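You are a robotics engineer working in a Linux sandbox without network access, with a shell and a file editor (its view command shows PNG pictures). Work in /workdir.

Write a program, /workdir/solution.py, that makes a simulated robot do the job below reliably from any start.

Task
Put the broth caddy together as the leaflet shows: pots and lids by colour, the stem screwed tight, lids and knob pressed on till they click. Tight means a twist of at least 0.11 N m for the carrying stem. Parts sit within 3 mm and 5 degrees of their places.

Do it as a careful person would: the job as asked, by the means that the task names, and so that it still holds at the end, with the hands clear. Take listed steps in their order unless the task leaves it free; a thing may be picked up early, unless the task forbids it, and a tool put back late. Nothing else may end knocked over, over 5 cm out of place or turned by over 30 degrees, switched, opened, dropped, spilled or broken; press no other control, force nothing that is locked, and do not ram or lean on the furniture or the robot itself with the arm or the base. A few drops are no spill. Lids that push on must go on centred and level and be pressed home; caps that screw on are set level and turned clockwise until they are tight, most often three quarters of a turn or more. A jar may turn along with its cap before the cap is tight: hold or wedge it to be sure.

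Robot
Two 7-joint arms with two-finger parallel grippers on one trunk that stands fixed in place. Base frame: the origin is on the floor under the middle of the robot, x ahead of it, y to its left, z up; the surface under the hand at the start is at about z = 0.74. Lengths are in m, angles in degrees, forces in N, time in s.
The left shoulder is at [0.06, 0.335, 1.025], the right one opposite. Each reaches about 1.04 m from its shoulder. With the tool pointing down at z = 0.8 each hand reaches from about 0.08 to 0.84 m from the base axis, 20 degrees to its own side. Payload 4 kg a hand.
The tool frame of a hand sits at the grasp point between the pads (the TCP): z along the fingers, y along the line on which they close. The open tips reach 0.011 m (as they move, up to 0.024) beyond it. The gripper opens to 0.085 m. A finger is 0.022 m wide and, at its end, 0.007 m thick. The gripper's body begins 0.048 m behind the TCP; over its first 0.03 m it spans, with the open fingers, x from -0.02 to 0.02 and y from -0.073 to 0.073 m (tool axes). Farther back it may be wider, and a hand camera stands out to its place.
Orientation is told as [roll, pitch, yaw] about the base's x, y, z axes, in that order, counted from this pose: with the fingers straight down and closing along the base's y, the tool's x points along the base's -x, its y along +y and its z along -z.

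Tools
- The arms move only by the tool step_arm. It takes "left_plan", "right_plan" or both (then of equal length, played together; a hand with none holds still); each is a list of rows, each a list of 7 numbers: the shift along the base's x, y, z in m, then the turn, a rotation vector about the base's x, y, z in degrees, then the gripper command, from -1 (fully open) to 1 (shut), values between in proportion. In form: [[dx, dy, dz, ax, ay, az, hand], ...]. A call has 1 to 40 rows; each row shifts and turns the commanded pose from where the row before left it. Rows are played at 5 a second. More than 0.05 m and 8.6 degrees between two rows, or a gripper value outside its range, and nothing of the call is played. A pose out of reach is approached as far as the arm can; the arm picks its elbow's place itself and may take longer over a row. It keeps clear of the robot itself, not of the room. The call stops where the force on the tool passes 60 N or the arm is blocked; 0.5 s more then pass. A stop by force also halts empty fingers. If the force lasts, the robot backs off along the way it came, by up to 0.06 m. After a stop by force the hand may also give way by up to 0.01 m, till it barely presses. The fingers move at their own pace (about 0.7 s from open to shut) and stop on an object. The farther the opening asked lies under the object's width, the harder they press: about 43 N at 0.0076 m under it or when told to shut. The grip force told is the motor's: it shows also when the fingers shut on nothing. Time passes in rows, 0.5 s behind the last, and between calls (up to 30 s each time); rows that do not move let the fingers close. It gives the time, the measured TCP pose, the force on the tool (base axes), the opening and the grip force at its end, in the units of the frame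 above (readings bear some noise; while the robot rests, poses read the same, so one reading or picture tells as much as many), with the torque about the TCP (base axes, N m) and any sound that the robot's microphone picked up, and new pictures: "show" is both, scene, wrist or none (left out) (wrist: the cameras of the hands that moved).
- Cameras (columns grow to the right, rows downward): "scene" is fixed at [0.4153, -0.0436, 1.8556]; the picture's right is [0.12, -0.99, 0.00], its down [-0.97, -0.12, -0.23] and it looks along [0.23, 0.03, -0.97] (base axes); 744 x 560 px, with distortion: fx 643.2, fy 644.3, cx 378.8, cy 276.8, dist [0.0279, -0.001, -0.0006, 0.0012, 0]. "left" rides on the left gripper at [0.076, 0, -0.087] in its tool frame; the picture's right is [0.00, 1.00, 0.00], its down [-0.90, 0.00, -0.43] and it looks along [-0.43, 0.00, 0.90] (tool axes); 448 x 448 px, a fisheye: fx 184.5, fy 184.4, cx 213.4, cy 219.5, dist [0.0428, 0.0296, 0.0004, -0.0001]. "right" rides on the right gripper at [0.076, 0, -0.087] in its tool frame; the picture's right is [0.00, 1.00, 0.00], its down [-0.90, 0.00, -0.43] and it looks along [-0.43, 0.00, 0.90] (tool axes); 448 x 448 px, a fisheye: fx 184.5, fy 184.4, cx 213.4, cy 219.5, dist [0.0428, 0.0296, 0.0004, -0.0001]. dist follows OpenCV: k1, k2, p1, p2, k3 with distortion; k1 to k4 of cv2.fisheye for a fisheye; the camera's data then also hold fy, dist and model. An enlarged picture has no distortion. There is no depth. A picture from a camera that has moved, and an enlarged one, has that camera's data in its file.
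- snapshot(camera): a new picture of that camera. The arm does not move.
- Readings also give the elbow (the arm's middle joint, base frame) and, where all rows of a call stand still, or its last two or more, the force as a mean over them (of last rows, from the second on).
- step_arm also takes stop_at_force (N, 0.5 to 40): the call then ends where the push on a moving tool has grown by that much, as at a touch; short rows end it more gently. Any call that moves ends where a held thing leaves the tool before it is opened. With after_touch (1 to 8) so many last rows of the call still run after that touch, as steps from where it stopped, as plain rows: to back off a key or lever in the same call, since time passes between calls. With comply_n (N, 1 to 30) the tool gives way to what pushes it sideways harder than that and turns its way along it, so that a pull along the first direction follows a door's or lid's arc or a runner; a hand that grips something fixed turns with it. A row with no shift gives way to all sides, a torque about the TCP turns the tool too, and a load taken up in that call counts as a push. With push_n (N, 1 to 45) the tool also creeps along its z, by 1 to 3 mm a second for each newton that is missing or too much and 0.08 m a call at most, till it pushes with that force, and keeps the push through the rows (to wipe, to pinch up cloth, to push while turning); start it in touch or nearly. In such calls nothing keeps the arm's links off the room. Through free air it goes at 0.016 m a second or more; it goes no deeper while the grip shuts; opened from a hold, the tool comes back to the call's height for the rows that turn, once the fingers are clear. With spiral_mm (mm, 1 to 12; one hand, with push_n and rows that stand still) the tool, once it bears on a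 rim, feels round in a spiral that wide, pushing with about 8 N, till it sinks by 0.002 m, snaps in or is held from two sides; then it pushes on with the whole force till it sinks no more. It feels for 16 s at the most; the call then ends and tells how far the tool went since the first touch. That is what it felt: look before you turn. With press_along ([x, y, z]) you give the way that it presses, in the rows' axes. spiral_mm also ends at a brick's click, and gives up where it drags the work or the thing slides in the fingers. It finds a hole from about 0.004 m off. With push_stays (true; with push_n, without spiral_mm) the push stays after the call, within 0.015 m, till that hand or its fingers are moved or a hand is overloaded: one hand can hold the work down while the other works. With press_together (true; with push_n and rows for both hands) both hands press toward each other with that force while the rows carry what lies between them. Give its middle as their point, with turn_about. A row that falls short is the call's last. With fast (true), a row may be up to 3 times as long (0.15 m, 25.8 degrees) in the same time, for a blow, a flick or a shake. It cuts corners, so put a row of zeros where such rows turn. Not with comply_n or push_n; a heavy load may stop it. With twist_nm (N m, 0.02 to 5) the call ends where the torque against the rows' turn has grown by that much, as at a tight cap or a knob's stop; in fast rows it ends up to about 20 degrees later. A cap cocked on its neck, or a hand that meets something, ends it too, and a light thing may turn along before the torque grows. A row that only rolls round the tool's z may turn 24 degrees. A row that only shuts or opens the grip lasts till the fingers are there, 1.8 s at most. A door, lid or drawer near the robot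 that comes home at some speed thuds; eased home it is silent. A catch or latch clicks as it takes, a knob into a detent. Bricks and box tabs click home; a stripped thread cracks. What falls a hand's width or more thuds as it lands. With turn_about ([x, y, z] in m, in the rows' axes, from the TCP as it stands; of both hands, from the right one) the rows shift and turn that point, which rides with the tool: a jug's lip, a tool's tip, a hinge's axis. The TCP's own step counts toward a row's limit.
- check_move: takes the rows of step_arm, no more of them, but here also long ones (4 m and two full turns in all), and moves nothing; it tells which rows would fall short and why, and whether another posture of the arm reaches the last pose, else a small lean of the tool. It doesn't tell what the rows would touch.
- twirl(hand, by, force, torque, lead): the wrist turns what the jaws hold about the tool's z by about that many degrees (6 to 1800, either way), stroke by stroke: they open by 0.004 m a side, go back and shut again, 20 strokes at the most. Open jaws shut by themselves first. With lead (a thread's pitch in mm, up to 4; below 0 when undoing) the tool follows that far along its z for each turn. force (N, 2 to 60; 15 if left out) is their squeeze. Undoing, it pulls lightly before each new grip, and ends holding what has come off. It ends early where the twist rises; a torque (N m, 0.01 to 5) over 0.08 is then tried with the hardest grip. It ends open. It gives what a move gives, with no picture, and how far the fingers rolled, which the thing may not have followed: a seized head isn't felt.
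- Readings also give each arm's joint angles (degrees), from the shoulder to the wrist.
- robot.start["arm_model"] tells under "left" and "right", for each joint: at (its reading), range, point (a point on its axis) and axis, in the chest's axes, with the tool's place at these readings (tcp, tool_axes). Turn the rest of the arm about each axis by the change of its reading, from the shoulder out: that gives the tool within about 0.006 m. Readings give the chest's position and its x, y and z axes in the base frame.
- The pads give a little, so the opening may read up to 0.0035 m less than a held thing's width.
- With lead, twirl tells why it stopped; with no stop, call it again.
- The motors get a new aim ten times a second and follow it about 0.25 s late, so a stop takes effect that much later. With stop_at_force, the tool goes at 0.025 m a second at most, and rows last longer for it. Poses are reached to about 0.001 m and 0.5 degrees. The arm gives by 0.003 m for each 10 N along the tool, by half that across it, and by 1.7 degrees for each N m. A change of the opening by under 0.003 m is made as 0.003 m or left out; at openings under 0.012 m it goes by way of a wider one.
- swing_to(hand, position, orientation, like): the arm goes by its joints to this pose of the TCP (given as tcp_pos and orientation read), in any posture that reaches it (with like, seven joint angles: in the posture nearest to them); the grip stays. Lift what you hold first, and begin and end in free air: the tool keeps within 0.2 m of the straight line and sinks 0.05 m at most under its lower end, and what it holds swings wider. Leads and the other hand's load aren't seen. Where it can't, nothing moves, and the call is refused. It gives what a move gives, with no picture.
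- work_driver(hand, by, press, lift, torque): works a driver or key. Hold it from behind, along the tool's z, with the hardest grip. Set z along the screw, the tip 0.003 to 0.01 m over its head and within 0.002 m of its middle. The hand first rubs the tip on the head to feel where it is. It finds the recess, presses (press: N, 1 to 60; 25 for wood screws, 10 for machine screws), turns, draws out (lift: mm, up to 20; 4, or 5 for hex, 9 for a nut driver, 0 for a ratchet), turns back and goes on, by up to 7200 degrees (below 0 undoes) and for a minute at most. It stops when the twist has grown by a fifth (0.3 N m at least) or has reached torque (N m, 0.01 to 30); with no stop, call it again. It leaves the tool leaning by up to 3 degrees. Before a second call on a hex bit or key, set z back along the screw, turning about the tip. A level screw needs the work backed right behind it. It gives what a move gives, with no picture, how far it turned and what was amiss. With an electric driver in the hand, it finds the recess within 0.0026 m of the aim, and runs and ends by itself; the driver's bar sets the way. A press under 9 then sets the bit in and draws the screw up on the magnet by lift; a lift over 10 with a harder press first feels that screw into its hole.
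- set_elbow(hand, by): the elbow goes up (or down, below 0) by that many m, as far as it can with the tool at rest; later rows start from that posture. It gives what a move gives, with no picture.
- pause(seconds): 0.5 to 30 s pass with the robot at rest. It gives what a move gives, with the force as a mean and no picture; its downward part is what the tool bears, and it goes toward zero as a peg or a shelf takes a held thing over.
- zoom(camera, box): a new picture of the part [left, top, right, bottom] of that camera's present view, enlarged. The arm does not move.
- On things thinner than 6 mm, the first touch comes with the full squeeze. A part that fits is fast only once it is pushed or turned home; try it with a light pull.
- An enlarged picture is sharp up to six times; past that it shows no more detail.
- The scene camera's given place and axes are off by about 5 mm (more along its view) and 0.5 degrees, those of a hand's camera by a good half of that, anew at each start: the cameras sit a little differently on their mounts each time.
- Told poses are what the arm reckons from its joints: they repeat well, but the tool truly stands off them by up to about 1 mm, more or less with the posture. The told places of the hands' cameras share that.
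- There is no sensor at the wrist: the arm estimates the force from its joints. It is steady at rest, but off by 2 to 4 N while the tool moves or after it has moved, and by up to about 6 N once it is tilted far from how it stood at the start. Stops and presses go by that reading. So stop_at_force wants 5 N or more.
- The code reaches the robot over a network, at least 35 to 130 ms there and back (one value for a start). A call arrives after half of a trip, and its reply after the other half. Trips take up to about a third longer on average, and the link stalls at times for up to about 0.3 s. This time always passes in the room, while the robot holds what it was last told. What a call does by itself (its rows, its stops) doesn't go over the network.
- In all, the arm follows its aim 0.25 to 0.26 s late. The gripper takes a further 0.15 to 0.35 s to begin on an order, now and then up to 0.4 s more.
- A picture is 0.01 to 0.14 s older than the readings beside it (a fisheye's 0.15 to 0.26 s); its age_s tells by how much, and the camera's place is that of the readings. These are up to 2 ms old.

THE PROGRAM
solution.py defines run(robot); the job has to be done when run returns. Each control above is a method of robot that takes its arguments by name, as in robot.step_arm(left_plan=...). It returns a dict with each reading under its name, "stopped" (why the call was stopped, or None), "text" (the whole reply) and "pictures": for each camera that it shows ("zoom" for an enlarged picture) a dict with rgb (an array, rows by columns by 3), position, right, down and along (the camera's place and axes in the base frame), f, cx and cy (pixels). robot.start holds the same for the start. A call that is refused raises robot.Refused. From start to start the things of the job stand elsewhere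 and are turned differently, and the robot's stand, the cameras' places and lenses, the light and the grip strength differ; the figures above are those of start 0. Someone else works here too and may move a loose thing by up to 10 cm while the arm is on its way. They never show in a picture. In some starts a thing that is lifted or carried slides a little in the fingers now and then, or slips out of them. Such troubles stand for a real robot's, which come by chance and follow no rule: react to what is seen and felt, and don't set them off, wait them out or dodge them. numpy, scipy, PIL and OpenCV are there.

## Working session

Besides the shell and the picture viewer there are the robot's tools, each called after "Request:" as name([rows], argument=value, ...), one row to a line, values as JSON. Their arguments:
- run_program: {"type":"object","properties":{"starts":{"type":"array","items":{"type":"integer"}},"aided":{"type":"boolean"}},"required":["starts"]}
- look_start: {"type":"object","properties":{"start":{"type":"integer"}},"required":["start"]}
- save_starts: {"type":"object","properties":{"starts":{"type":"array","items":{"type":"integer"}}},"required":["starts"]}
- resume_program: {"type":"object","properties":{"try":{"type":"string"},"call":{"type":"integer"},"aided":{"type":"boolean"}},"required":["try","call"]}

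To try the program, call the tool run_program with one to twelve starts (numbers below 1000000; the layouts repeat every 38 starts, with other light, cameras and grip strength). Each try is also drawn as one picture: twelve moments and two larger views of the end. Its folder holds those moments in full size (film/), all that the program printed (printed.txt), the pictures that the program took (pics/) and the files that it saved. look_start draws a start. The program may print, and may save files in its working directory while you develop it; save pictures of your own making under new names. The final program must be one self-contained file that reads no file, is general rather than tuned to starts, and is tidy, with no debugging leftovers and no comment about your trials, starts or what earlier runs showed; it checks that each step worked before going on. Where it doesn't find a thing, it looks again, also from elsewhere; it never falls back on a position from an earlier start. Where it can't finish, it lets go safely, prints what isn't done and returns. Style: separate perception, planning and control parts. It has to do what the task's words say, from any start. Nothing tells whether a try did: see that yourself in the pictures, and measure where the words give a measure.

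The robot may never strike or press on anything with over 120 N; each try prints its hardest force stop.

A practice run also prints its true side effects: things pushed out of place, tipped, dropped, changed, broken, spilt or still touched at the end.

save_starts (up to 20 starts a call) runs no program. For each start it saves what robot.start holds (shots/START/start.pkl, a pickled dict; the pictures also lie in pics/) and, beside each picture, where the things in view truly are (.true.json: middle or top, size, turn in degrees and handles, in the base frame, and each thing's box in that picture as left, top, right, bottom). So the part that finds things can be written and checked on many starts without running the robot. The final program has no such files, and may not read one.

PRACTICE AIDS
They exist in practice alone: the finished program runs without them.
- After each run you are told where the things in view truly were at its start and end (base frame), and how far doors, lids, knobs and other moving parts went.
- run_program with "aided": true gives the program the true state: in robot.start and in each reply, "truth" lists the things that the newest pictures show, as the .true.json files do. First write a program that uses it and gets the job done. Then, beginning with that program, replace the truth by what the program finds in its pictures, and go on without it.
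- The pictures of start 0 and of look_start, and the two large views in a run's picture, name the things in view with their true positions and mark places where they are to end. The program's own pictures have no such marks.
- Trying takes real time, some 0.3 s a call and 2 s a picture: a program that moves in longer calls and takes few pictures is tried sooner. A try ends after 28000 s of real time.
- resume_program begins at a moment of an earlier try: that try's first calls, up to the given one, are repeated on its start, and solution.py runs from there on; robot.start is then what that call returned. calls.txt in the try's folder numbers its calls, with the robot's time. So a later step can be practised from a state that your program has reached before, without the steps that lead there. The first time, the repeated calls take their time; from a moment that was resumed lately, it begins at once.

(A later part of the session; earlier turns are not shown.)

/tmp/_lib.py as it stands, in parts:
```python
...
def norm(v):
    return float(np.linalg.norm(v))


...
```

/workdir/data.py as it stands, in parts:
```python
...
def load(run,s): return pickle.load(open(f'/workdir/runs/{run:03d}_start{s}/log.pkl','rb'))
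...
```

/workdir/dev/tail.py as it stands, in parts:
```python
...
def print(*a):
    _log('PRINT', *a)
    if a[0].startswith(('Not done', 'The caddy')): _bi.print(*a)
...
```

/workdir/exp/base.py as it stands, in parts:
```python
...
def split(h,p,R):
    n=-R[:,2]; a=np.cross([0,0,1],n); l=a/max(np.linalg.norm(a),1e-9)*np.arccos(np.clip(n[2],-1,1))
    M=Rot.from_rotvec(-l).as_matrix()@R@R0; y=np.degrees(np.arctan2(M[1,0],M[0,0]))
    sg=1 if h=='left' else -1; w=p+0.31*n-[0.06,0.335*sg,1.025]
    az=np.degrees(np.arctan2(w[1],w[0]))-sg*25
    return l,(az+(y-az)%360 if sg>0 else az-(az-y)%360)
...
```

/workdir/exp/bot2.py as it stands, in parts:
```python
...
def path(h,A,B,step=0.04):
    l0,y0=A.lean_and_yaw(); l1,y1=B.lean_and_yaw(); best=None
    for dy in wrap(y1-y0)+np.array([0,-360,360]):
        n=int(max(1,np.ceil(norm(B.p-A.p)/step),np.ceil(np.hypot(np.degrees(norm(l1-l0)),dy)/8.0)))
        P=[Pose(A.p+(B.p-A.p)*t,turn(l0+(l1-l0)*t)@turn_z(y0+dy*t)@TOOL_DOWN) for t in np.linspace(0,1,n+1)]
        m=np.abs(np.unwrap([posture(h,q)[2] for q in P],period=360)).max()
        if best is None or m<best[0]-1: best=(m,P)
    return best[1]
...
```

View /workdir/runs/023_start157/film.png

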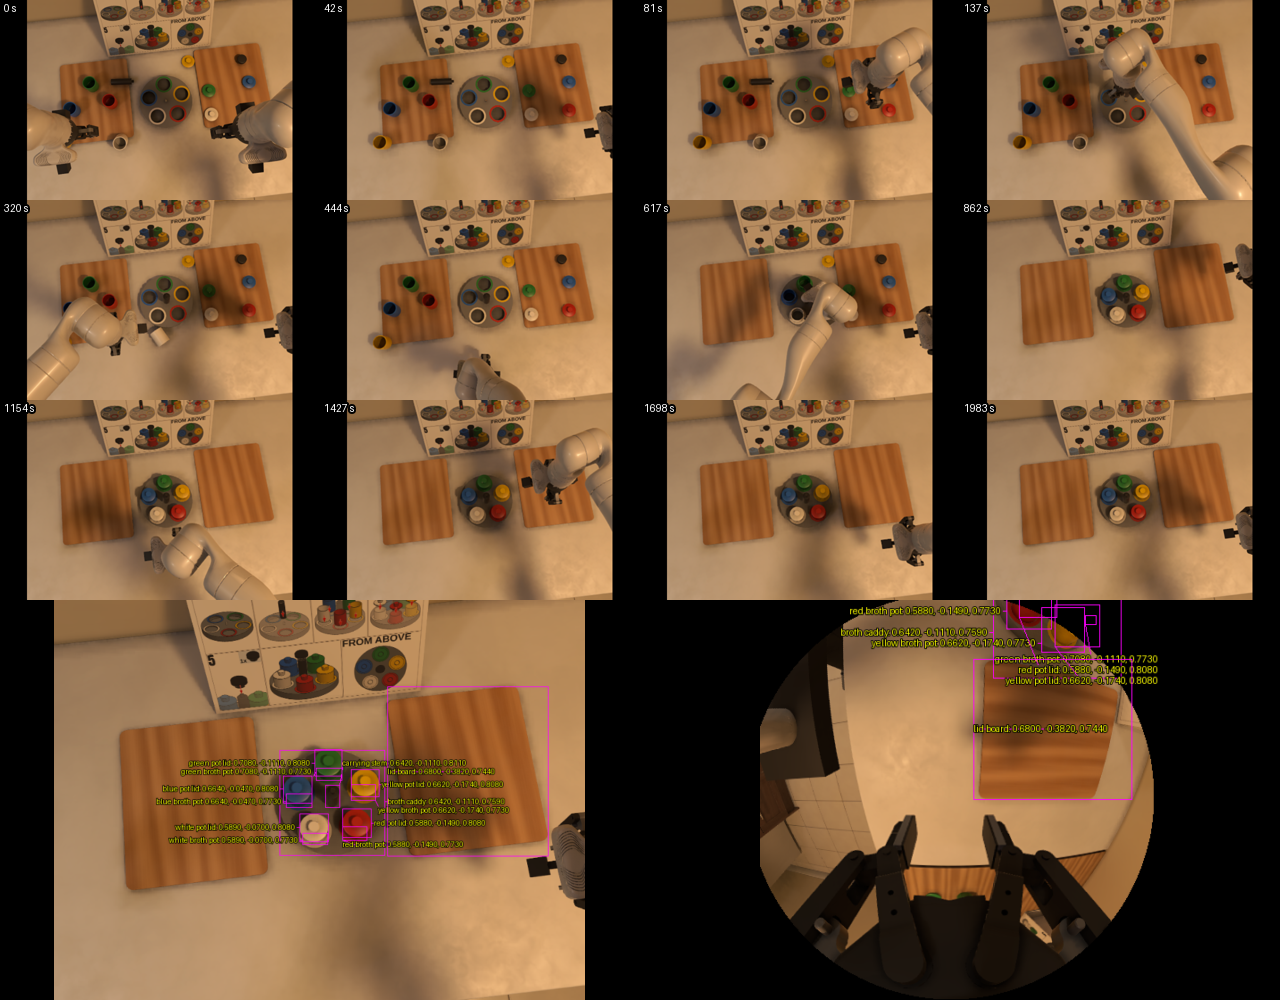

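View /workdir/runs/023_start135/film.png

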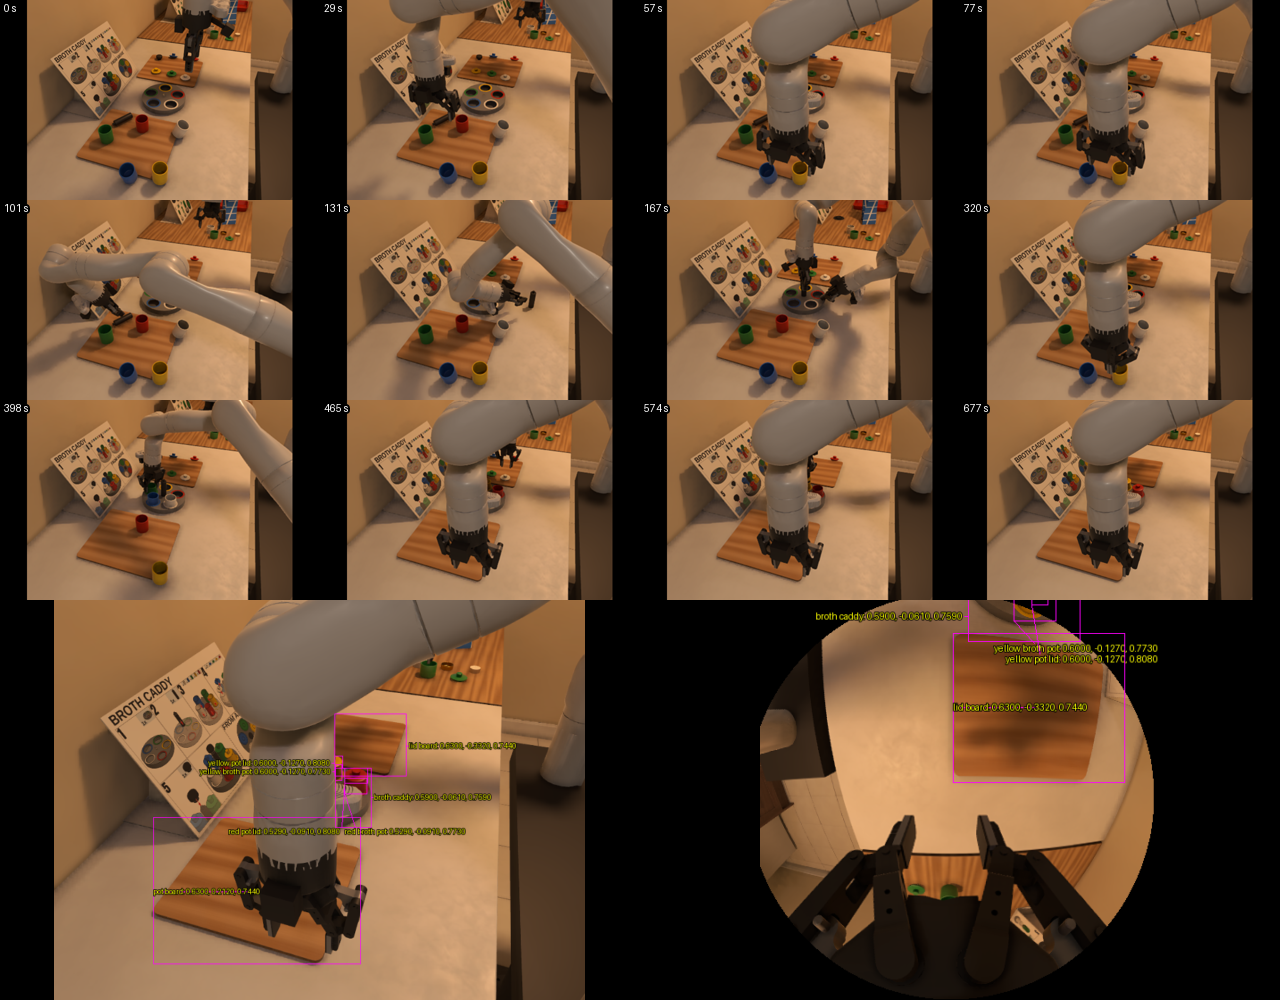

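```bash
cd /workdir && ls runs/023_start157 runs/023_start157/film && ls runs/023_start157/pics | wc -l && sed -n 340,420p runs/023_start157/calls.txt | cut -c1-200; cat show.py
```

```text
runs/023_start157:
calls.txt
film
film.png
pics
printed.txt
solution.py

runs/023_start157/film:
00_0s.png
01_42s.png
02_81s.png
03_137s.png
04_320s.png
05_444s.png
06_617s.png
07_862s.png
08_1154s.png
09_1427s.png
10_1698s.png
11_1983s.png
544
340 743.2 s step_arm
341 744.6 s step_arm
342 746.1 s step_arm
343 747.5 s step_arm
344 748.7 s step_arm
345 750.0 s step_arm
346 751.2 s step_arm
347 751.3 s zoom
348 754.4 s step_arm
349 754.5 s zoom
350 757.0 s step_arm
351 759.9 s step_arm
352 761.2 s step_arm
353 762.2 s step_arm
354 765.9 s step_arm
355 766.0 s zoom
356 767.3 s step_arm
357 767.4 s zoom
358 767.6 s zoom
359 768.7 s step_arm
360 769.8 s step_arm
361 770.8 s step_arm
362 772.3 s step_arm
363 773.7 s step_arm
364 775.1 s step_arm
365 776.6 s step_arm
366 778.1 s step_arm
367 779.3 s step_arm
368 780.5 s step_arm
369 780.7 s zoom
370 784.0 s step_arm
371 784.1 s zoom
372 787.0 s step_arm
373 790.0 s step_arm
374 791.7 s step_arm
375 793.5 s step_arm
376 796.0 s step_arm
377 799.6 s step_arm
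378 799.8 s snapshot
379 818.5 s zoom
380 820.5 s zoom
381 824.8 s zoom
382 831.2 s step_arm
383 831.3 s snapshot
384 846.7 s zoom
385 848.9 s zoom
386 852.7 s step_arm
387 852.8 s snapshot
388 860.5 s zoom
389 861.5 s zoom
390 866.6 s step_arm
391 866.7 s snapshot
392 883.3 s zoom
393 889.7 s zoom
394 895.9 s zoom
395 902.3 s snapshot
396 905.9 s step_arm
397 906.0 s zoom
398 914.3 s step_arm
399 914.4 s snapshot
400 931.9 s zoom
401 933.9 s zoom
402 937.6 s step_arm
403 937.7 s snapshot
404 945.9 s zoom
405 947.9 s zoom
406 951.4 s step_arm
407 951.5 s snapshot
408 966.4 s zoom
409 972.4 s zoom
410 981.8 s step_arm
411 982.0 s snapshot
412 1001.0 s zoom
413 1006.5 s zoom
414 1008.1 s zoom
415 1015.5 s step_arm
416 1015.6 s snapshot
417 1034.1 s zoom
418 1036.2 s zoom
419 1042.2 s snapshot
420 1045.3 s step_arm
"""show.py run:start:n,n,... ..."""
from lib import *
ims=[];lab=[]
for a in sys.argv[1:]:
    r,s,ns=a.split(':'); V=views(int(r),int(s))
    for n in ns.split(','):
        e=V[int(n)]; ims.append(draw(vw(e),[])); lab.append(f"{s}:{n} {e['label']}")
grid(ims,min(4,len(ims)),380 if len(ims)>3 else 448,lab)
```

```bash
cd /workdir && ls runs/023_start157/pics | grep png | sed -n '/^36[0-9]/,/^42[0-9]/p' | tr '\n' ' '; echo; ls runs/023_start135/pics | grep png | tail -8 | tr '\n' ' '
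python - <<'E'
import cv2,glob,numpy as np,os
fs=sorted(glob.glob('runs/023_start157/pics/*.png'))
fs=[f for f in fs if 372<=int(os.path.basename(f).split('_')[0])<=412]
ims=[]
for f in fs[:20]:
    im=cv2.resize(cv2.imread(f),(380,380)); im=np.clip(im*1.5,0,255).astype(np.uint8); cv2.putText(im,os.path.basename(f),(3,15),0,.5,(0,255,255),1); ims.append(im)
while len(ims)%5: ims.append(np.zeros_like(ims[0]))
cv2.imwrite('/tmp/a.png',np.vstack([np.hstack(ims[i:i+5]) for i in range(0,len(ims),5)]))
fs=sorted(glob.glob('runs/023_start135/pics/*.png'))[-4:]
ims=[cv2.resize(cv2.imread(f),(448,448)) for f in fs]
cv2.imwrite('/tmp/b.png',np.hstack(ims))
E
```

```text
367_zoom.png 369_zoom.png 375_zoom.png 377_zoom.png 378_zoom.png 388_zoom.png 390_zoom.png 397_zoom.png 399_zoom.png 400_zoom.png 411_zoom.png 413_zoom.png 420_right.png 
346_zoom.png 347_zoom.png 358_zoom.png 360_zoom.png 366_zoom.png 368_zoom.png 369_zoom.png 380_zoom.png 
```

View /tmp/a.png

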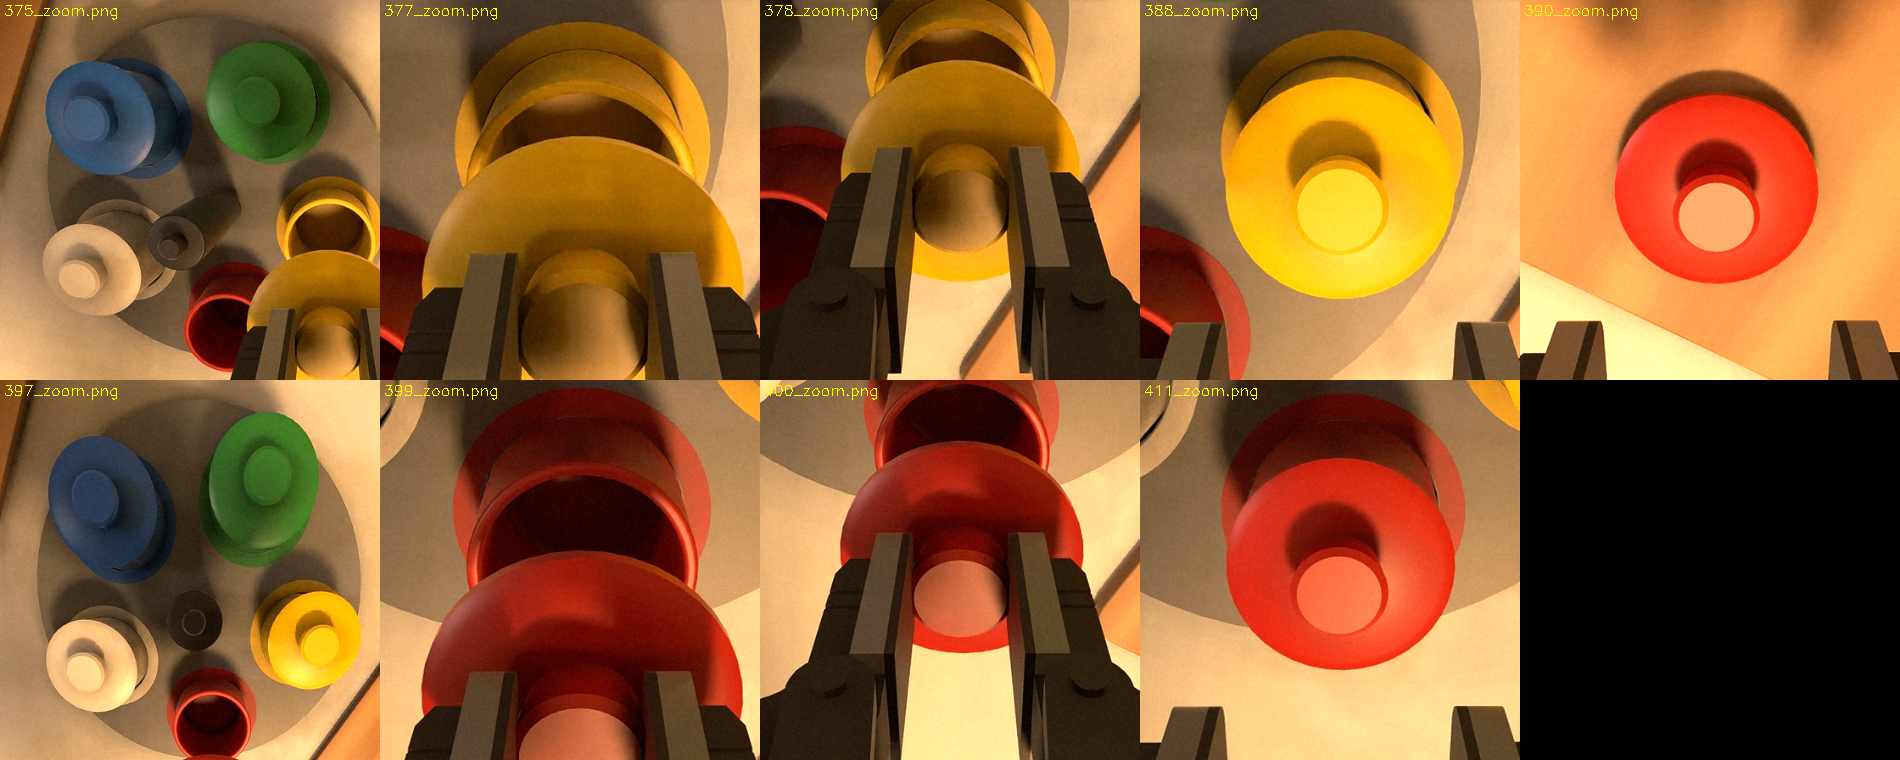

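View /tmp/b.png

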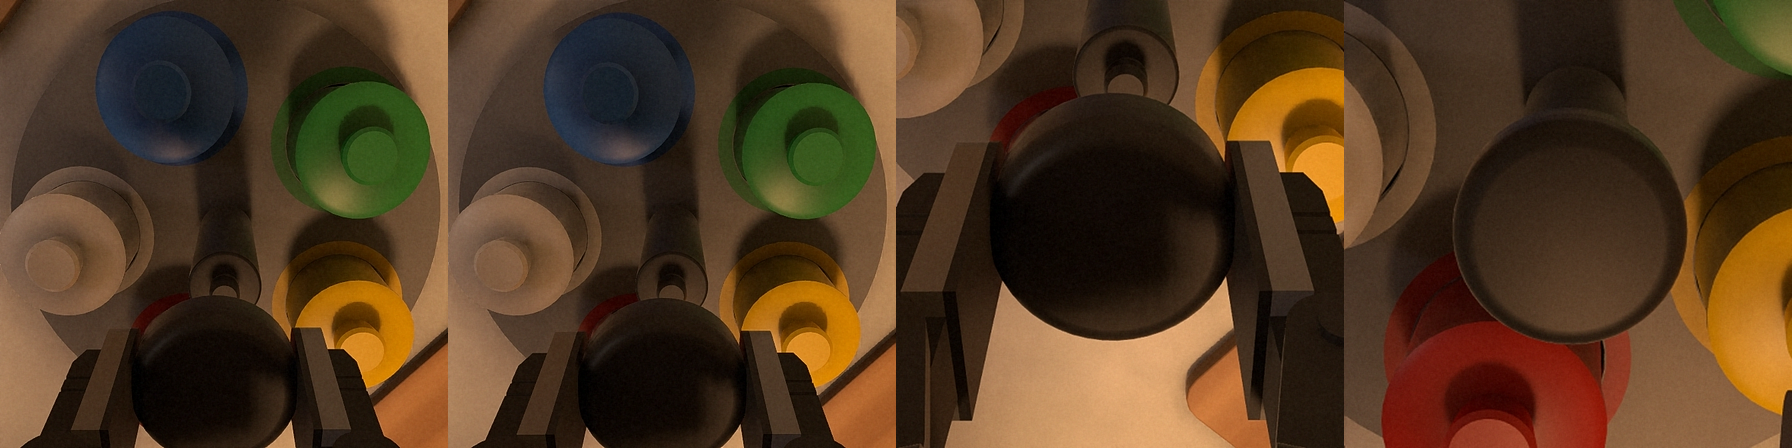

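```bash
cd /workdir && python - <<'E'
import cv2,glob,numpy as np,os
fs=sorted(glob.glob('runs/023_start157/pics/*.png'))
fs=[f for f in fs if 413<=int(os.path.basename(f).split('_')[0])]
print(len(fs))
ims=[]
for f in fs[:20]:
    im=cv2.resize(cv2.imread(f),(380,380)); im=np.clip(im*1.4,0,255).astype(np.uint8); cv2.putText(im,os.path.basename(f),(3,15),0,.5,(0,255,255),1); ims.append(im)
while len(ims)%5: ims.append(np.zeros_like(ims[0]))
cv2.imwrite('/tmp/a.png',np.vstack([np.hstack(ims[i:i+5]) for i in range(0,len(ims),5)]))
E
```

```text
152
```

View /tmp/a.png

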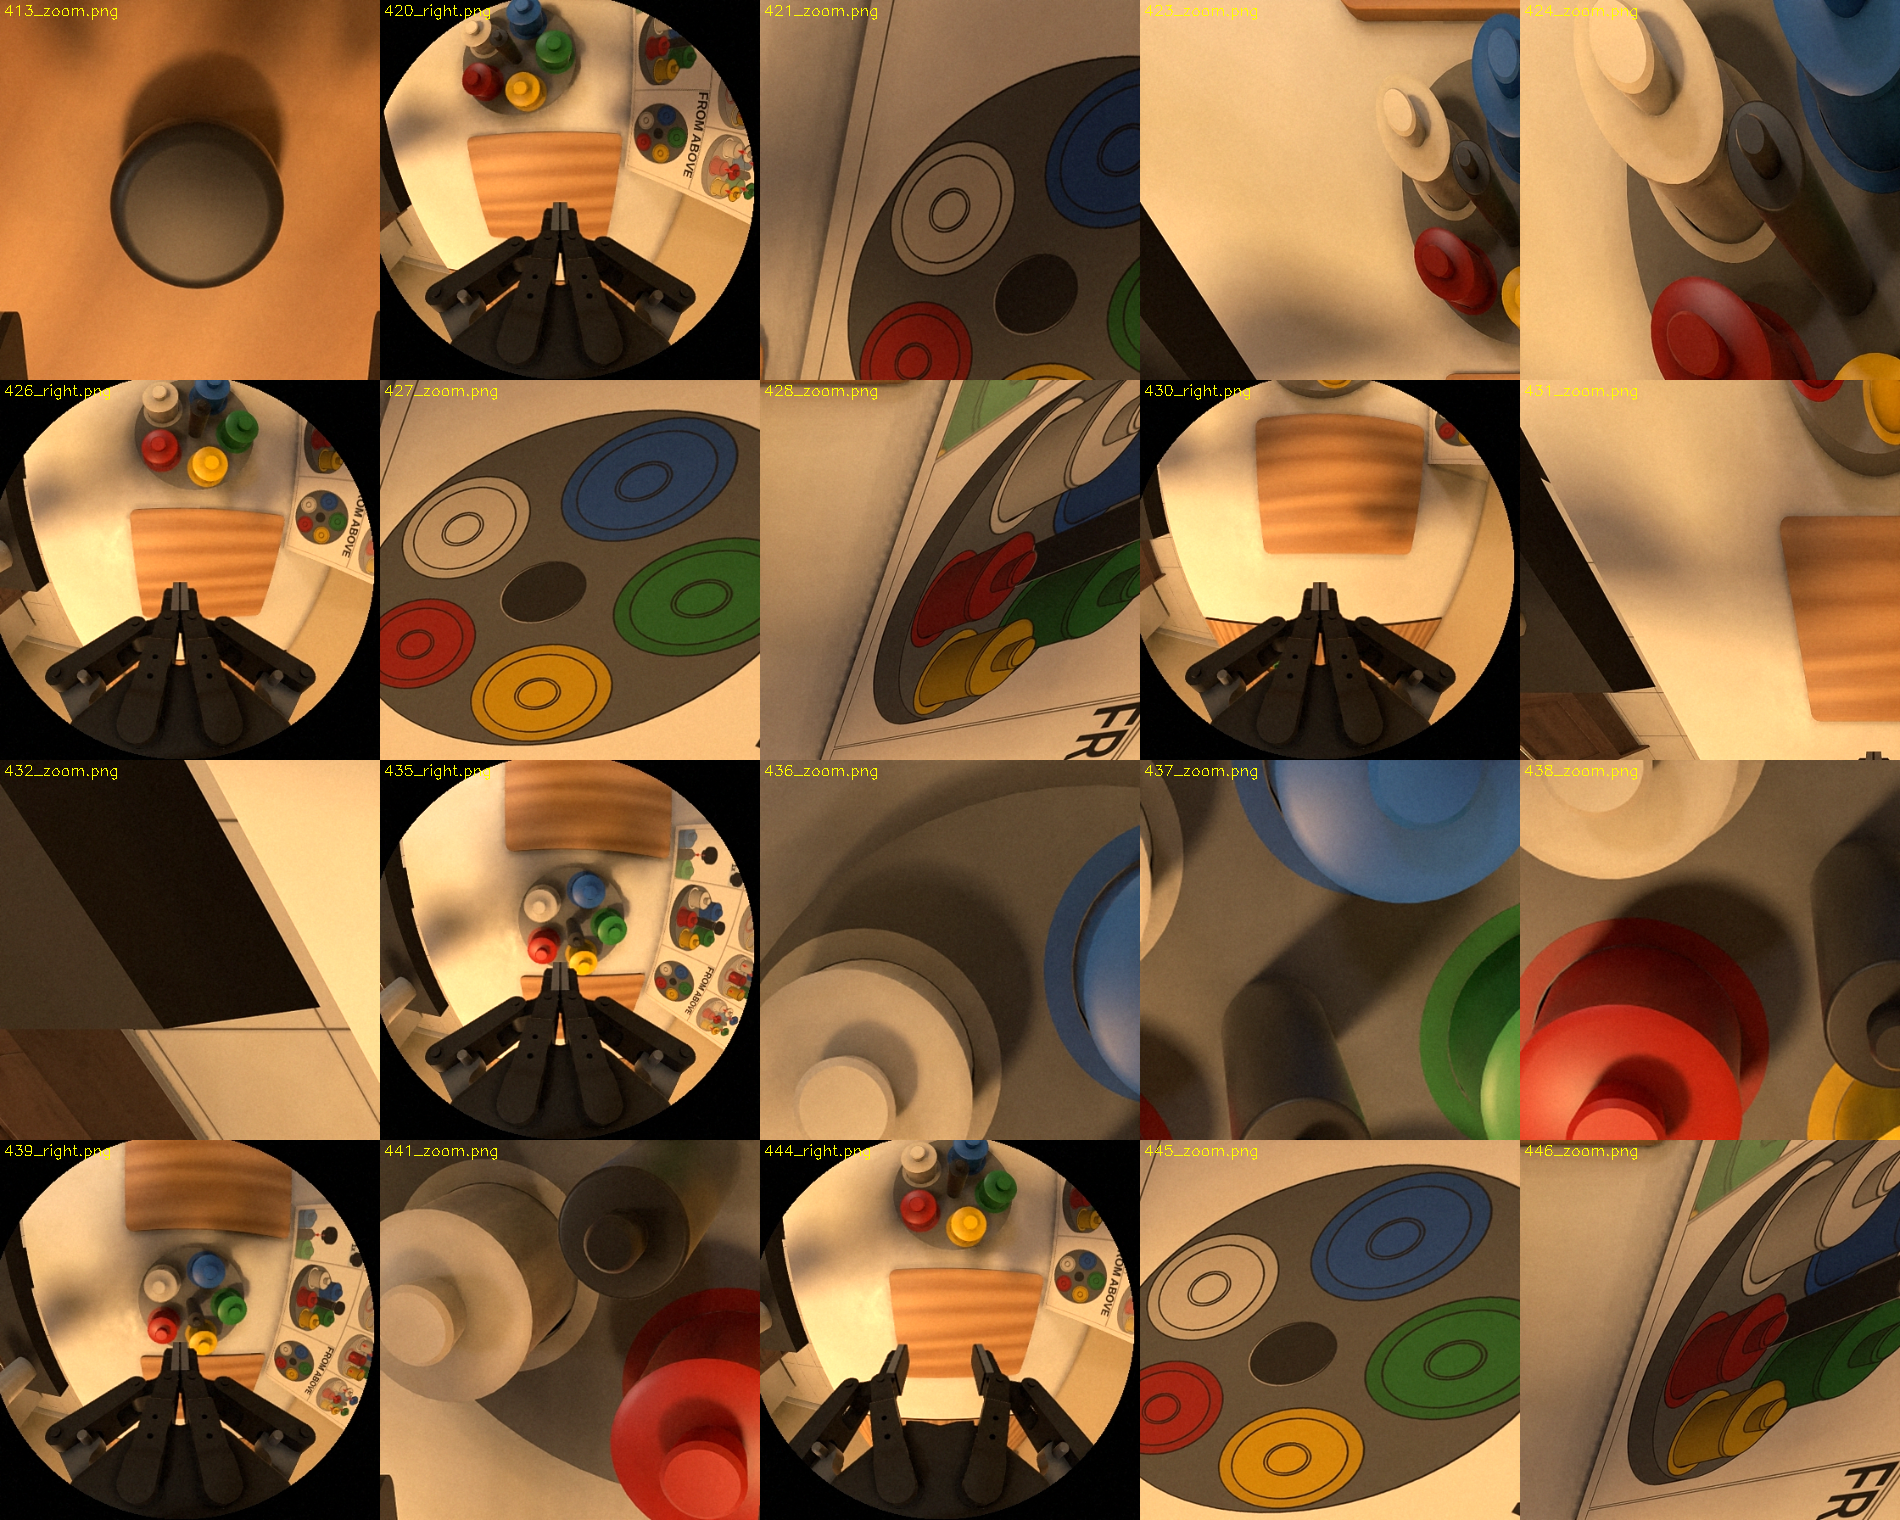

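```bash
cd /workdir && python - <<'E'
import cv2,glob,numpy as np,os,json
fs=sorted(glob.glob('runs/023_start157/pics/*.png'))
fs=[f for f in fs if 413<=int(os.path.basename(f).split('_')[0]) and 'zoom' not in f]
print(len(fs))
seen=[];ims=[]
for f in fs:
    j=json.load(open(f[:-4]+'.json'))
    p=np.array(j['position'])
    if any(np.linalg.norm(p-q)<0.03 for q in seen): continue
    seen.append(p); print(os.path.basename(f),p.round(2))
    im=cv2.resize(cv2.imread(f),(448,448)); im=np.clip(im*1.4,0,255).astype(np.uint8); cv2.putText(im,os.path.basename(f),(3,15),0,.5,(0,255,255),1); ims.append(im)
while len(ims)%4: ims.append(np.zeros_like(ims[0]))
cv2.imwrite('/tmp/a.png',np.vstack([np.hstack(ims[i:i+4]) for i in range(0,len(ims),4)]))
E
```

```text
51
420_right.png [ 0.72 -0.22  1.05]
426_right.png [ 0.62 -0.22  1.05]
430_right.png [ 0.64 -0.4   1.05]
435_right.png [ 0.62 -0.02  1.05]
457_right.png [ 0.44 -0.3   1.05]
462_right.png [ 0.44 -0.04  1.05]
489_left.png [0.62 0.02 1.05]
494_left.png [0.44 0.04 1.05]
498_left.png [0.62 0.22 1.05]
504_left.png [0.44 0.3  1.05]
507_left.png [0.64 0.4  1.05]
```

View /tmp/a.png

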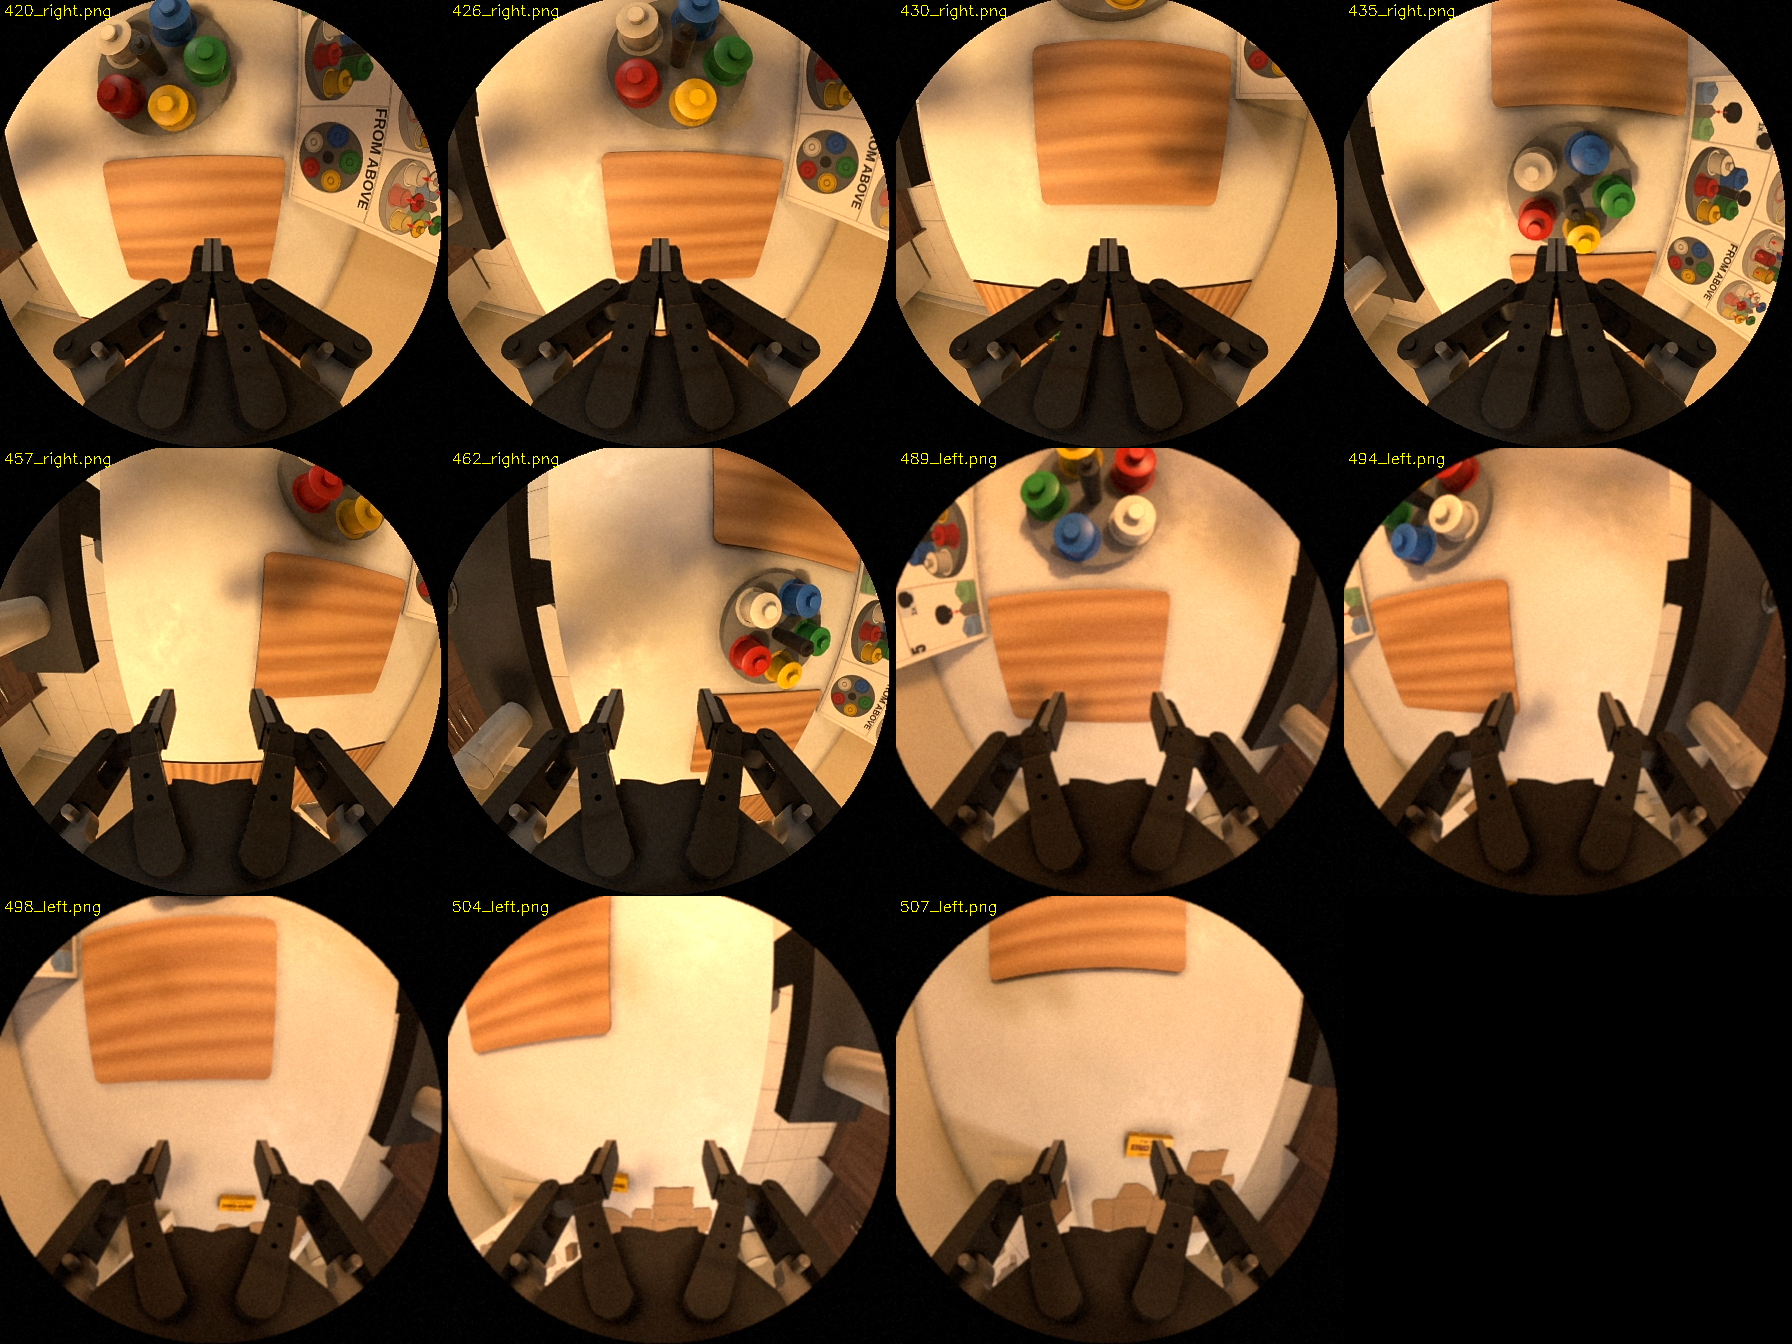

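```bash
cd /workdir && cat src/70_job.py
```

```text
# ======================================================================================
# The job
# ======================================================================================

GOES_PER_PART = 14
CLICK_FORCES = (14, 24, 32, 40)
THREAD_PITCH_MM = 1.25
TIGHT_NM = 0.2
LOOKOUTS = ((0.62, 0.30), (0.64, 0.48), (0.62, 0.10), (0.44, 0.12), (0.44, 0.38))


def other(hand):
    return "left" if hand == "right" else "right"


def nearer_hand(spot):
    return "left" if spot[1] > -0.03 else "right"


class Job:
    """The steps of the leaflet, each checked, and what to do when one goes wrong."""

    def __init__(self, robot):
        self.scene = Scene()
        self.arms = Arms(robot)
        self.eyes = Eyes(robot, self.arms, self.scene)
        self.planner = Planner(self.scene)
        self.surveyed = set()

    # ---- getting about

    def travel(self, hand, goal):
        """Takes the hand to a pose by a route above everything on the table."""
        arms = self.arms
        goal = within_reach(hand, goal)
        distance, turning = arms.tool(hand).apart(goal)
        if distance > 0.003 or turning > 1.5:
            arms.follow(hand, self.planner.route(hand, arms.tool(hand), goal, arms.loads[hand]))
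        arms.move(hand, goal)

    def park(self, hand):
        if norm(self.arms.tool(hand).p - parking(hand).p) > 0.02:
            self.travel(hand, parking(hand))

    def untwist(self):
        """Lifts an arm that is wound the wrong way round and swings it to its parking place."""
        arms = self.arms
        for hand in SIDES:
            tool, aside = arms.tool(hand), parking(hand)
            if is_twisted(hand, tool, arms.joints(hand)):
                arms.follow(hand, [sweep(hand, tool, tool.raised(max(aside.p[2] - tool.p[2], 0)))])
                arms.swing(hand, aside, PARKED_JOINTS)

    def look_from(self, hand, spot, height=0.96, yaw=90):
        self.park(other(hand))
        self.travel(hand, looking_at(hand, spot, height, yaw * SIDES[hand]))

    # ---- finding things

    def find_caddy(self, hand):
        """Looks for the caddy from one place after another."""
        side = SIDES[hand]
        for x, y in ((0.60, 0.0), (0.68, 0.04), (0.52, 0.04), (0.60, 0.14), (0.60, -0.10)):
            self.look_from(hand, (x, y * side))
            if self.eyes.find_caddy(hand):
                return
        raise Setback("the caddy is not to be seen")

    def calibrate(self, hand):
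        """Finds how the hand's camera sits on its mount, from three sides of the caddy."""
        for _ in range(3):
            self.find_caddy(hand)
            sightings = []
            for yaw in (30, 120, 210):
                self.look_from(hand, self.scene.caddy.p, 0.90, yaw)
                sightings.append(self.eyes.sight_caddy(hand))
            if all(sightings):
                mount, caddy, misfit = solve_mount(sightings)
                if misfit < 6:
                    self.eyes.mounts[hand], self.scene.caddy = mount, caddy
                    return
        raise Setback("the caddy doesn't look the same from all sides")

    def find_parts(self, hand, parts, spots):
        """Looks from above each spot in turn until all of these parts are found."""
        for spot in spots:
            missing = [part for part in parts if part.pose is None]
            if missing:
                self.look_from(hand, spot)
                self.eyes.find_parts(hand, missing)

    def survey(self):
        """Once for each hand: calibrates its camera and finds the parts on its side."""
        scene = self.scene
        stem, pots, lids, knob = scene.steps
        for hand, parts in (("left", stem + pots), ("right", lids + knob)):
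            if hand not in self.surveyed:
                self.calibrate(hand)
                self.find_parts(hand, parts, [(x, y * SIDES[hand]) for x, y in LOOKOUTS[:3]])
                scene.back_wall = scene.cloud()[:, 0].max()
                self.surveyed.add(hand)

    def find_again(self, part):
        """Looks for a part where it was last, then all over; each mirage moves the search on."""
        part.astray = True
        last = part.last_place if part.last_place is not None else self.scene.caddy.p
        lookouts = [(x, y * side) for x, y in LOOKOUTS for side in SIDES.values()]
        spots = [last[:2]] + sorted(lookouts, key=lambda spot: norm(spot - last[:2]))
        for spot in np.roll(spots, -len(part.mirages), axis=0):
            hand = nearer_hand(spot)
            self.find_parts(hand, [part], [spot])
            if part.pose is not None:
                knocked = self.eyes.recheck_near(hand, last, but=part)
                for neighbour in knocked:
                    neighbour.astray = True
                self.find_parts(hand, knocked, [spot])
                return
        part.mirages = []
        part.goes += GOES_PER_PART // 4
        raise Setback("it is not to be seen")

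    # ---- picking up and putting down

    def approach(self, part):
        """Plans a transfer and brings the hand over the part, until plan and last look agree."""
        arms = self.arms
        looked = None
        for _ in range(5):
            transfer = self.planner.transfer(part, {hand: arms.tool(hand) for hand in SIDES})
            if transfer is None:
                return None
            hand, hover = transfer.hand, transfer.pick.backed(STANDOFF)
            distance, turning = arms.tool(hand).apart(hover)
            self.park(other(hand))
            arms.openings[hand] = transfer.grasp.opening
            if looked == hand and distance < 0.04 and turning < 35:
                return transfer
            self.travel(hand, hover)
            if not self.eyes.track_part(hand, part, part.pose.p):
                raise Setback("it is no longer where it was")
            looked = hand
        raise Setback("it doesn't keep its place")

    def pick_up(self, transfer):
        """Feels its way down round the part, checks the grip by its width, and lifts."""
        arms, hand, grasp, pick = self.arms, transfer.hand, transfer.grasp, transfer.pick
        part = grasp.part
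        self.travel(hand, pick.backed(STANDOFF - 0.015))
        touched = arms.feel(hand, pick, TOUCH + 2)
        short = pick.to_local(arms.tool(hand).p) @ -UP
        if short > 0.007:
            arms.move(hand, pick.backed(STANDOFF))
            raise Setback("the fingers met something on their way down")
        arms.move(hand, pick.backed(short + 0.002) if touched or short > 0.002 else pick, 0.0015)
        arms.fingers(hand, SHUT)
        if abs(arms.width(hand) - grasp.width) > 0.003:
            if arms.width(hand) < 0.003 and part.astray:
                part.mirages.append(part.pose.p)
            self.let_go(hand, grasp)
            raise Setback("the fingers did not close on it as planned")
        arms.loads[hand], part.pose, part.mirages = grasp, None, []
        arms.move(hand, pick.raised(0.04), 0.01)

    def let_go(self, hand, grasp):
        """Opens the fingers in two stages, so that a part that rolls comes to rest between them."""
        arms = self.arms
        arms.loads[hand] = None
        width = max(grasp.width, arms.width(hand))
        for room in (0.004, 0.012):
            arms.fingers(hand, min(OPEN, width + room))
        arms.move(hand, arms.tool(hand).backed(STANDOFF), 0.01)

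    def put_down(self, hand):
        """Sets what the hand holds on the free strip of the table."""
        arms, grasp = self.arms, self.arms.loads[hand]
        self.travel(hand, self.planner.putting_down(hand, grasp)[0].raised(0.06))
        self.eyes.measure_load(hand)
        tool, goal = self.planner.putting_down(hand, grasp)
        self.travel(hand, tool.raised(0.06))
        arms.feel(hand, tool.raised(-0.01), TOUCH)
        grasp.part.pose, grasp.part.last_place, grasp.part.astray = goal, goal.p, False
        self.let_go(hand, grasp)
        self.eyes.track_part(hand, grasp.part, goal.p)

    def nudge(self, part):
        """Pushes a part that no grasp fits a little way with the shut finger tips."""
        arms, hand = self.arms, nearer_hand(part.pose.p)
        self.look_from(hand, part.pose.p)
        if not self.eyes.track_part(hand, part, part.pose.p):
            raise Setback("it is no longer where it was")
        beside, way = self.planner.nudging(part, hand, arms.tool(hand))
        arms.openings[hand] = SHUT
        self.travel(hand, beside.backed(STANDOFF))
        if not arms.feel(hand, beside, TOUCH):
            arms.feel(hand, beside.shifted(0.045 * way), TOUCH)
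        part.pose = None
        arms.move(hand, arms.tool(hand).backed(STANDOFF), 0.01)

    # ---- putting in

    def carry_to_seat(self, transfer):
        """Brings the held part above its seat; gives the tool pose that has it home."""
        arms, eyes, scene = self.arms, self.eyes, self.scene
        hand, grasp, part = transfer.hand, transfer.grasp, transfer.grasp.part
        home = transfer.place
        for _ in range(3):
            before = scene.seat(part)
            self.travel(hand, home.raised(max(0.125 - part.kind.seat_height, 0.045)))
            if not eyes.track_caddy(hand):
                self.find_caddy(hand)
            home = self.planner.seating(hand, grasp, scene.seat(part), home)
            if norm(scene.seat(part).p - before.p) < 0.01:
                break
        for _ in range(3):
            self.travel(hand, home.raised(part.kind.way_in + 0.04))
            seat = eyes.measure_seat(hand, part)
            if not eyes.measure_load(hand):
                raise Setback("it can't be made out between the fingers")
            home = self.planner.seating(hand, grasp, seat, arms.tool(hand))
            if arms.tool(hand).apart(home)[1] < 12:
                return home
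        raise Setback("it keeps shifting in the fingers")

    def lower_in(self, hand, home, kind):
        """Lowers the part into its place by feel."""
        arms, way_in, enough = self.arms, kind.way_in, kind.play
        arms.move(hand, home.raised(way_in + 0.018))
        arms.move(hand, home.raised(way_in + 0.007))
        arms.line_up(hand, home)
        arms.feel(hand, arms.tool(hand).raised(home.p[2] - 0.004 - arms.tool(hand).p[2]), TOUCH)
        if arms.tool(hand).p[2] > home.p[2] + enough:
            arms.press(hand, 10, spiral_mm=3)
            arms.ease(hand)
        if arms.tool(hand).p[2] > home.p[2] + enough:
            arms.move(hand, home.raised(way_in + 0.02))
            raise Setback("it did not go in")

    def press_until_click(self, hand, heard):
        """Presses harder and harder until there are more clicks than `heard`; true if so."""
        arms = self.arms
        for force in CLICK_FORCES:
            if arms.clicks == heard:
                arms.press(hand, force)
        arms.ease(hand)
        return arms.clicks > heard

    def screw_tight(self, hand, home):
        """Turns the stem home while the other hand keeps the caddy from turning along."""
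        arms, holder = self.arms, other(hand)
        brace = self.planner.bracing(holder, home)
        arms.openings[holder] = SHUT
        self.travel(holder, brace.backed(0.2))
        try:
            arms.move(holder, brace.raised(0.015))
            if not arms.feel(holder, brace.raised(-0.02), TOUCH):
                raise Setback("the other hand did not meet the caddy")
            arms.press(holder, 20, push_stays=True)
            for _ in range(5):
                stopped = arms.twirl(hand, 720, force=20, torque=TIGHT_NM, lead=THREAD_PITCH_MM)
                if "torque" in stopped:
                    arms.loads[hand], self.scene.stem.on_caddy = None, True
                    return
                yaw = arms.tool(hand).lean_and_yaw()[1]
                arms.move(hand, Pose.of_tool(home.p + 0.002 * UP, yaw), 0.001)
            arms.twirl(hand, -1800, force=20, lead=-THREAD_PITCH_MM)
            arms.fingers(hand, SHUT)
            raise Setback("it does not get tight")
        finally:
            arms.move(holder, brace.raised(0.02), 0.01)
            arms.move(holder, brace.backed(0.2), 0.01)
            self.park(holder)

    def put_in(self, transfer):
        """Seats the held part, screws or presses it home, lets go and looks at the result."""
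        arms, hand, grasp = self.arms, transfer.hand, transfer.grasp
        part, heard = grasp.part, arms.clicks
        home = self.carry_to_seat(transfer)
        self.lower_in(hand, home, part.kind)
        if part.shape is STEM:
            self.screw_tight(hand, home)
        elif part.shape is not POT and not self.press_until_click(hand, heard):
            arms.move(hand, home.raised(part.kind.way_in + 0.02))
            raise Setback("it did not click")
        self.let_go(hand, grasp)
        part.on_caddy = True
        part.done = self.eyes.is_home(hand, part)

    def confirm(self, part):
        """Looks from three sides whether a part is home; if it isn't, it has to be found again."""
        hand = nearer_hand(self.scene.caddy.p)
        for yaw in (60, 150, 105):
            self.look_from(hand, self.scene.caddy.p, 0.95, yaw)
            if not self.eyes.track_caddy(hand):
                self.find_caddy(hand)
            if self.eyes.is_home(hand, part):
                part.done = True
                return
        part.on_caddy, part.last_place = False, self.scene.seat(part).p
        raise Setback("it does not show in its place")

    def pull_caddy(self, distance):
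        """Draws the caddy toward the robot with the finger tips in its nearest hole."""
        arms, hand = self.arms, self.planner.screwing_hand()
        self.park(other(hand))
        inside = self.planner.pulling(hand, arms.tool(hand))
        arms.openings[hand] = SHUT
        self.travel(hand, inside.raised(0.04))
        if not arms.feel(hand, inside, BUMP):
            arms.feel(hand, inside.shifted([-distance - 0.02, 0, 0]), BUMP)
        arms.move(hand, arms.tool(hand).shifted([0.004, 0, 0.05]), 0.01)
        self.find_caddy(hand)

    # ---- the whole

    def advance(self, part):
        """One go at a part: to its place, or to where it can be taken better."""
        if part.on_caddy:
            self.confirm(part)
            return
        if part.shape is STEM and self.planner.caddy_pull() > 0:
            self.pull_caddy(self.planner.caddy_pull())
            return
        if part.pose is None:
            self.find_again(part)
        transfer = self.approach(part)
        if transfer is None:
            self.nudge(part)
            return
        self.pick_up(transfer)
        if transfer.goal is None:
            self.put_in(transfer)
        else:
            self.put_down(transfer.hand)

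    def empty_hands(self):
        for hand in SIDES:
            if self.arms.loads[hand]:
                self.put_down(hand)

    def assemble(self):
        """Works through the parts in order, until all are home or one has used up its goes."""
        while (part := self.scene.next_part()) and part.goes < GOES_PER_PART:
            part.goes += 1
            try:
                self.empty_hands()
                self.untwist()
                self.survey()
                self.advance(part)
            except Setback as setback:
                part.setbacks += 1
                print(f"{part.name}: {setback}")

    def run(self):
        self.assemble()
        for clear_up in (self.empty_hands, lambda: self.park("left"), lambda: self.park("right")):
            try:
                clear_up()
            except Setback as setback:
                print(f"While clearing the hands: {setback}")
        left_over = [part.name for part in self.scene.parts if not part.done]
        print(f"Not done: {', '.join(left_over)}" if left_over else "The caddy is put together.")


def run(robot):
    Job(robot).run()
```

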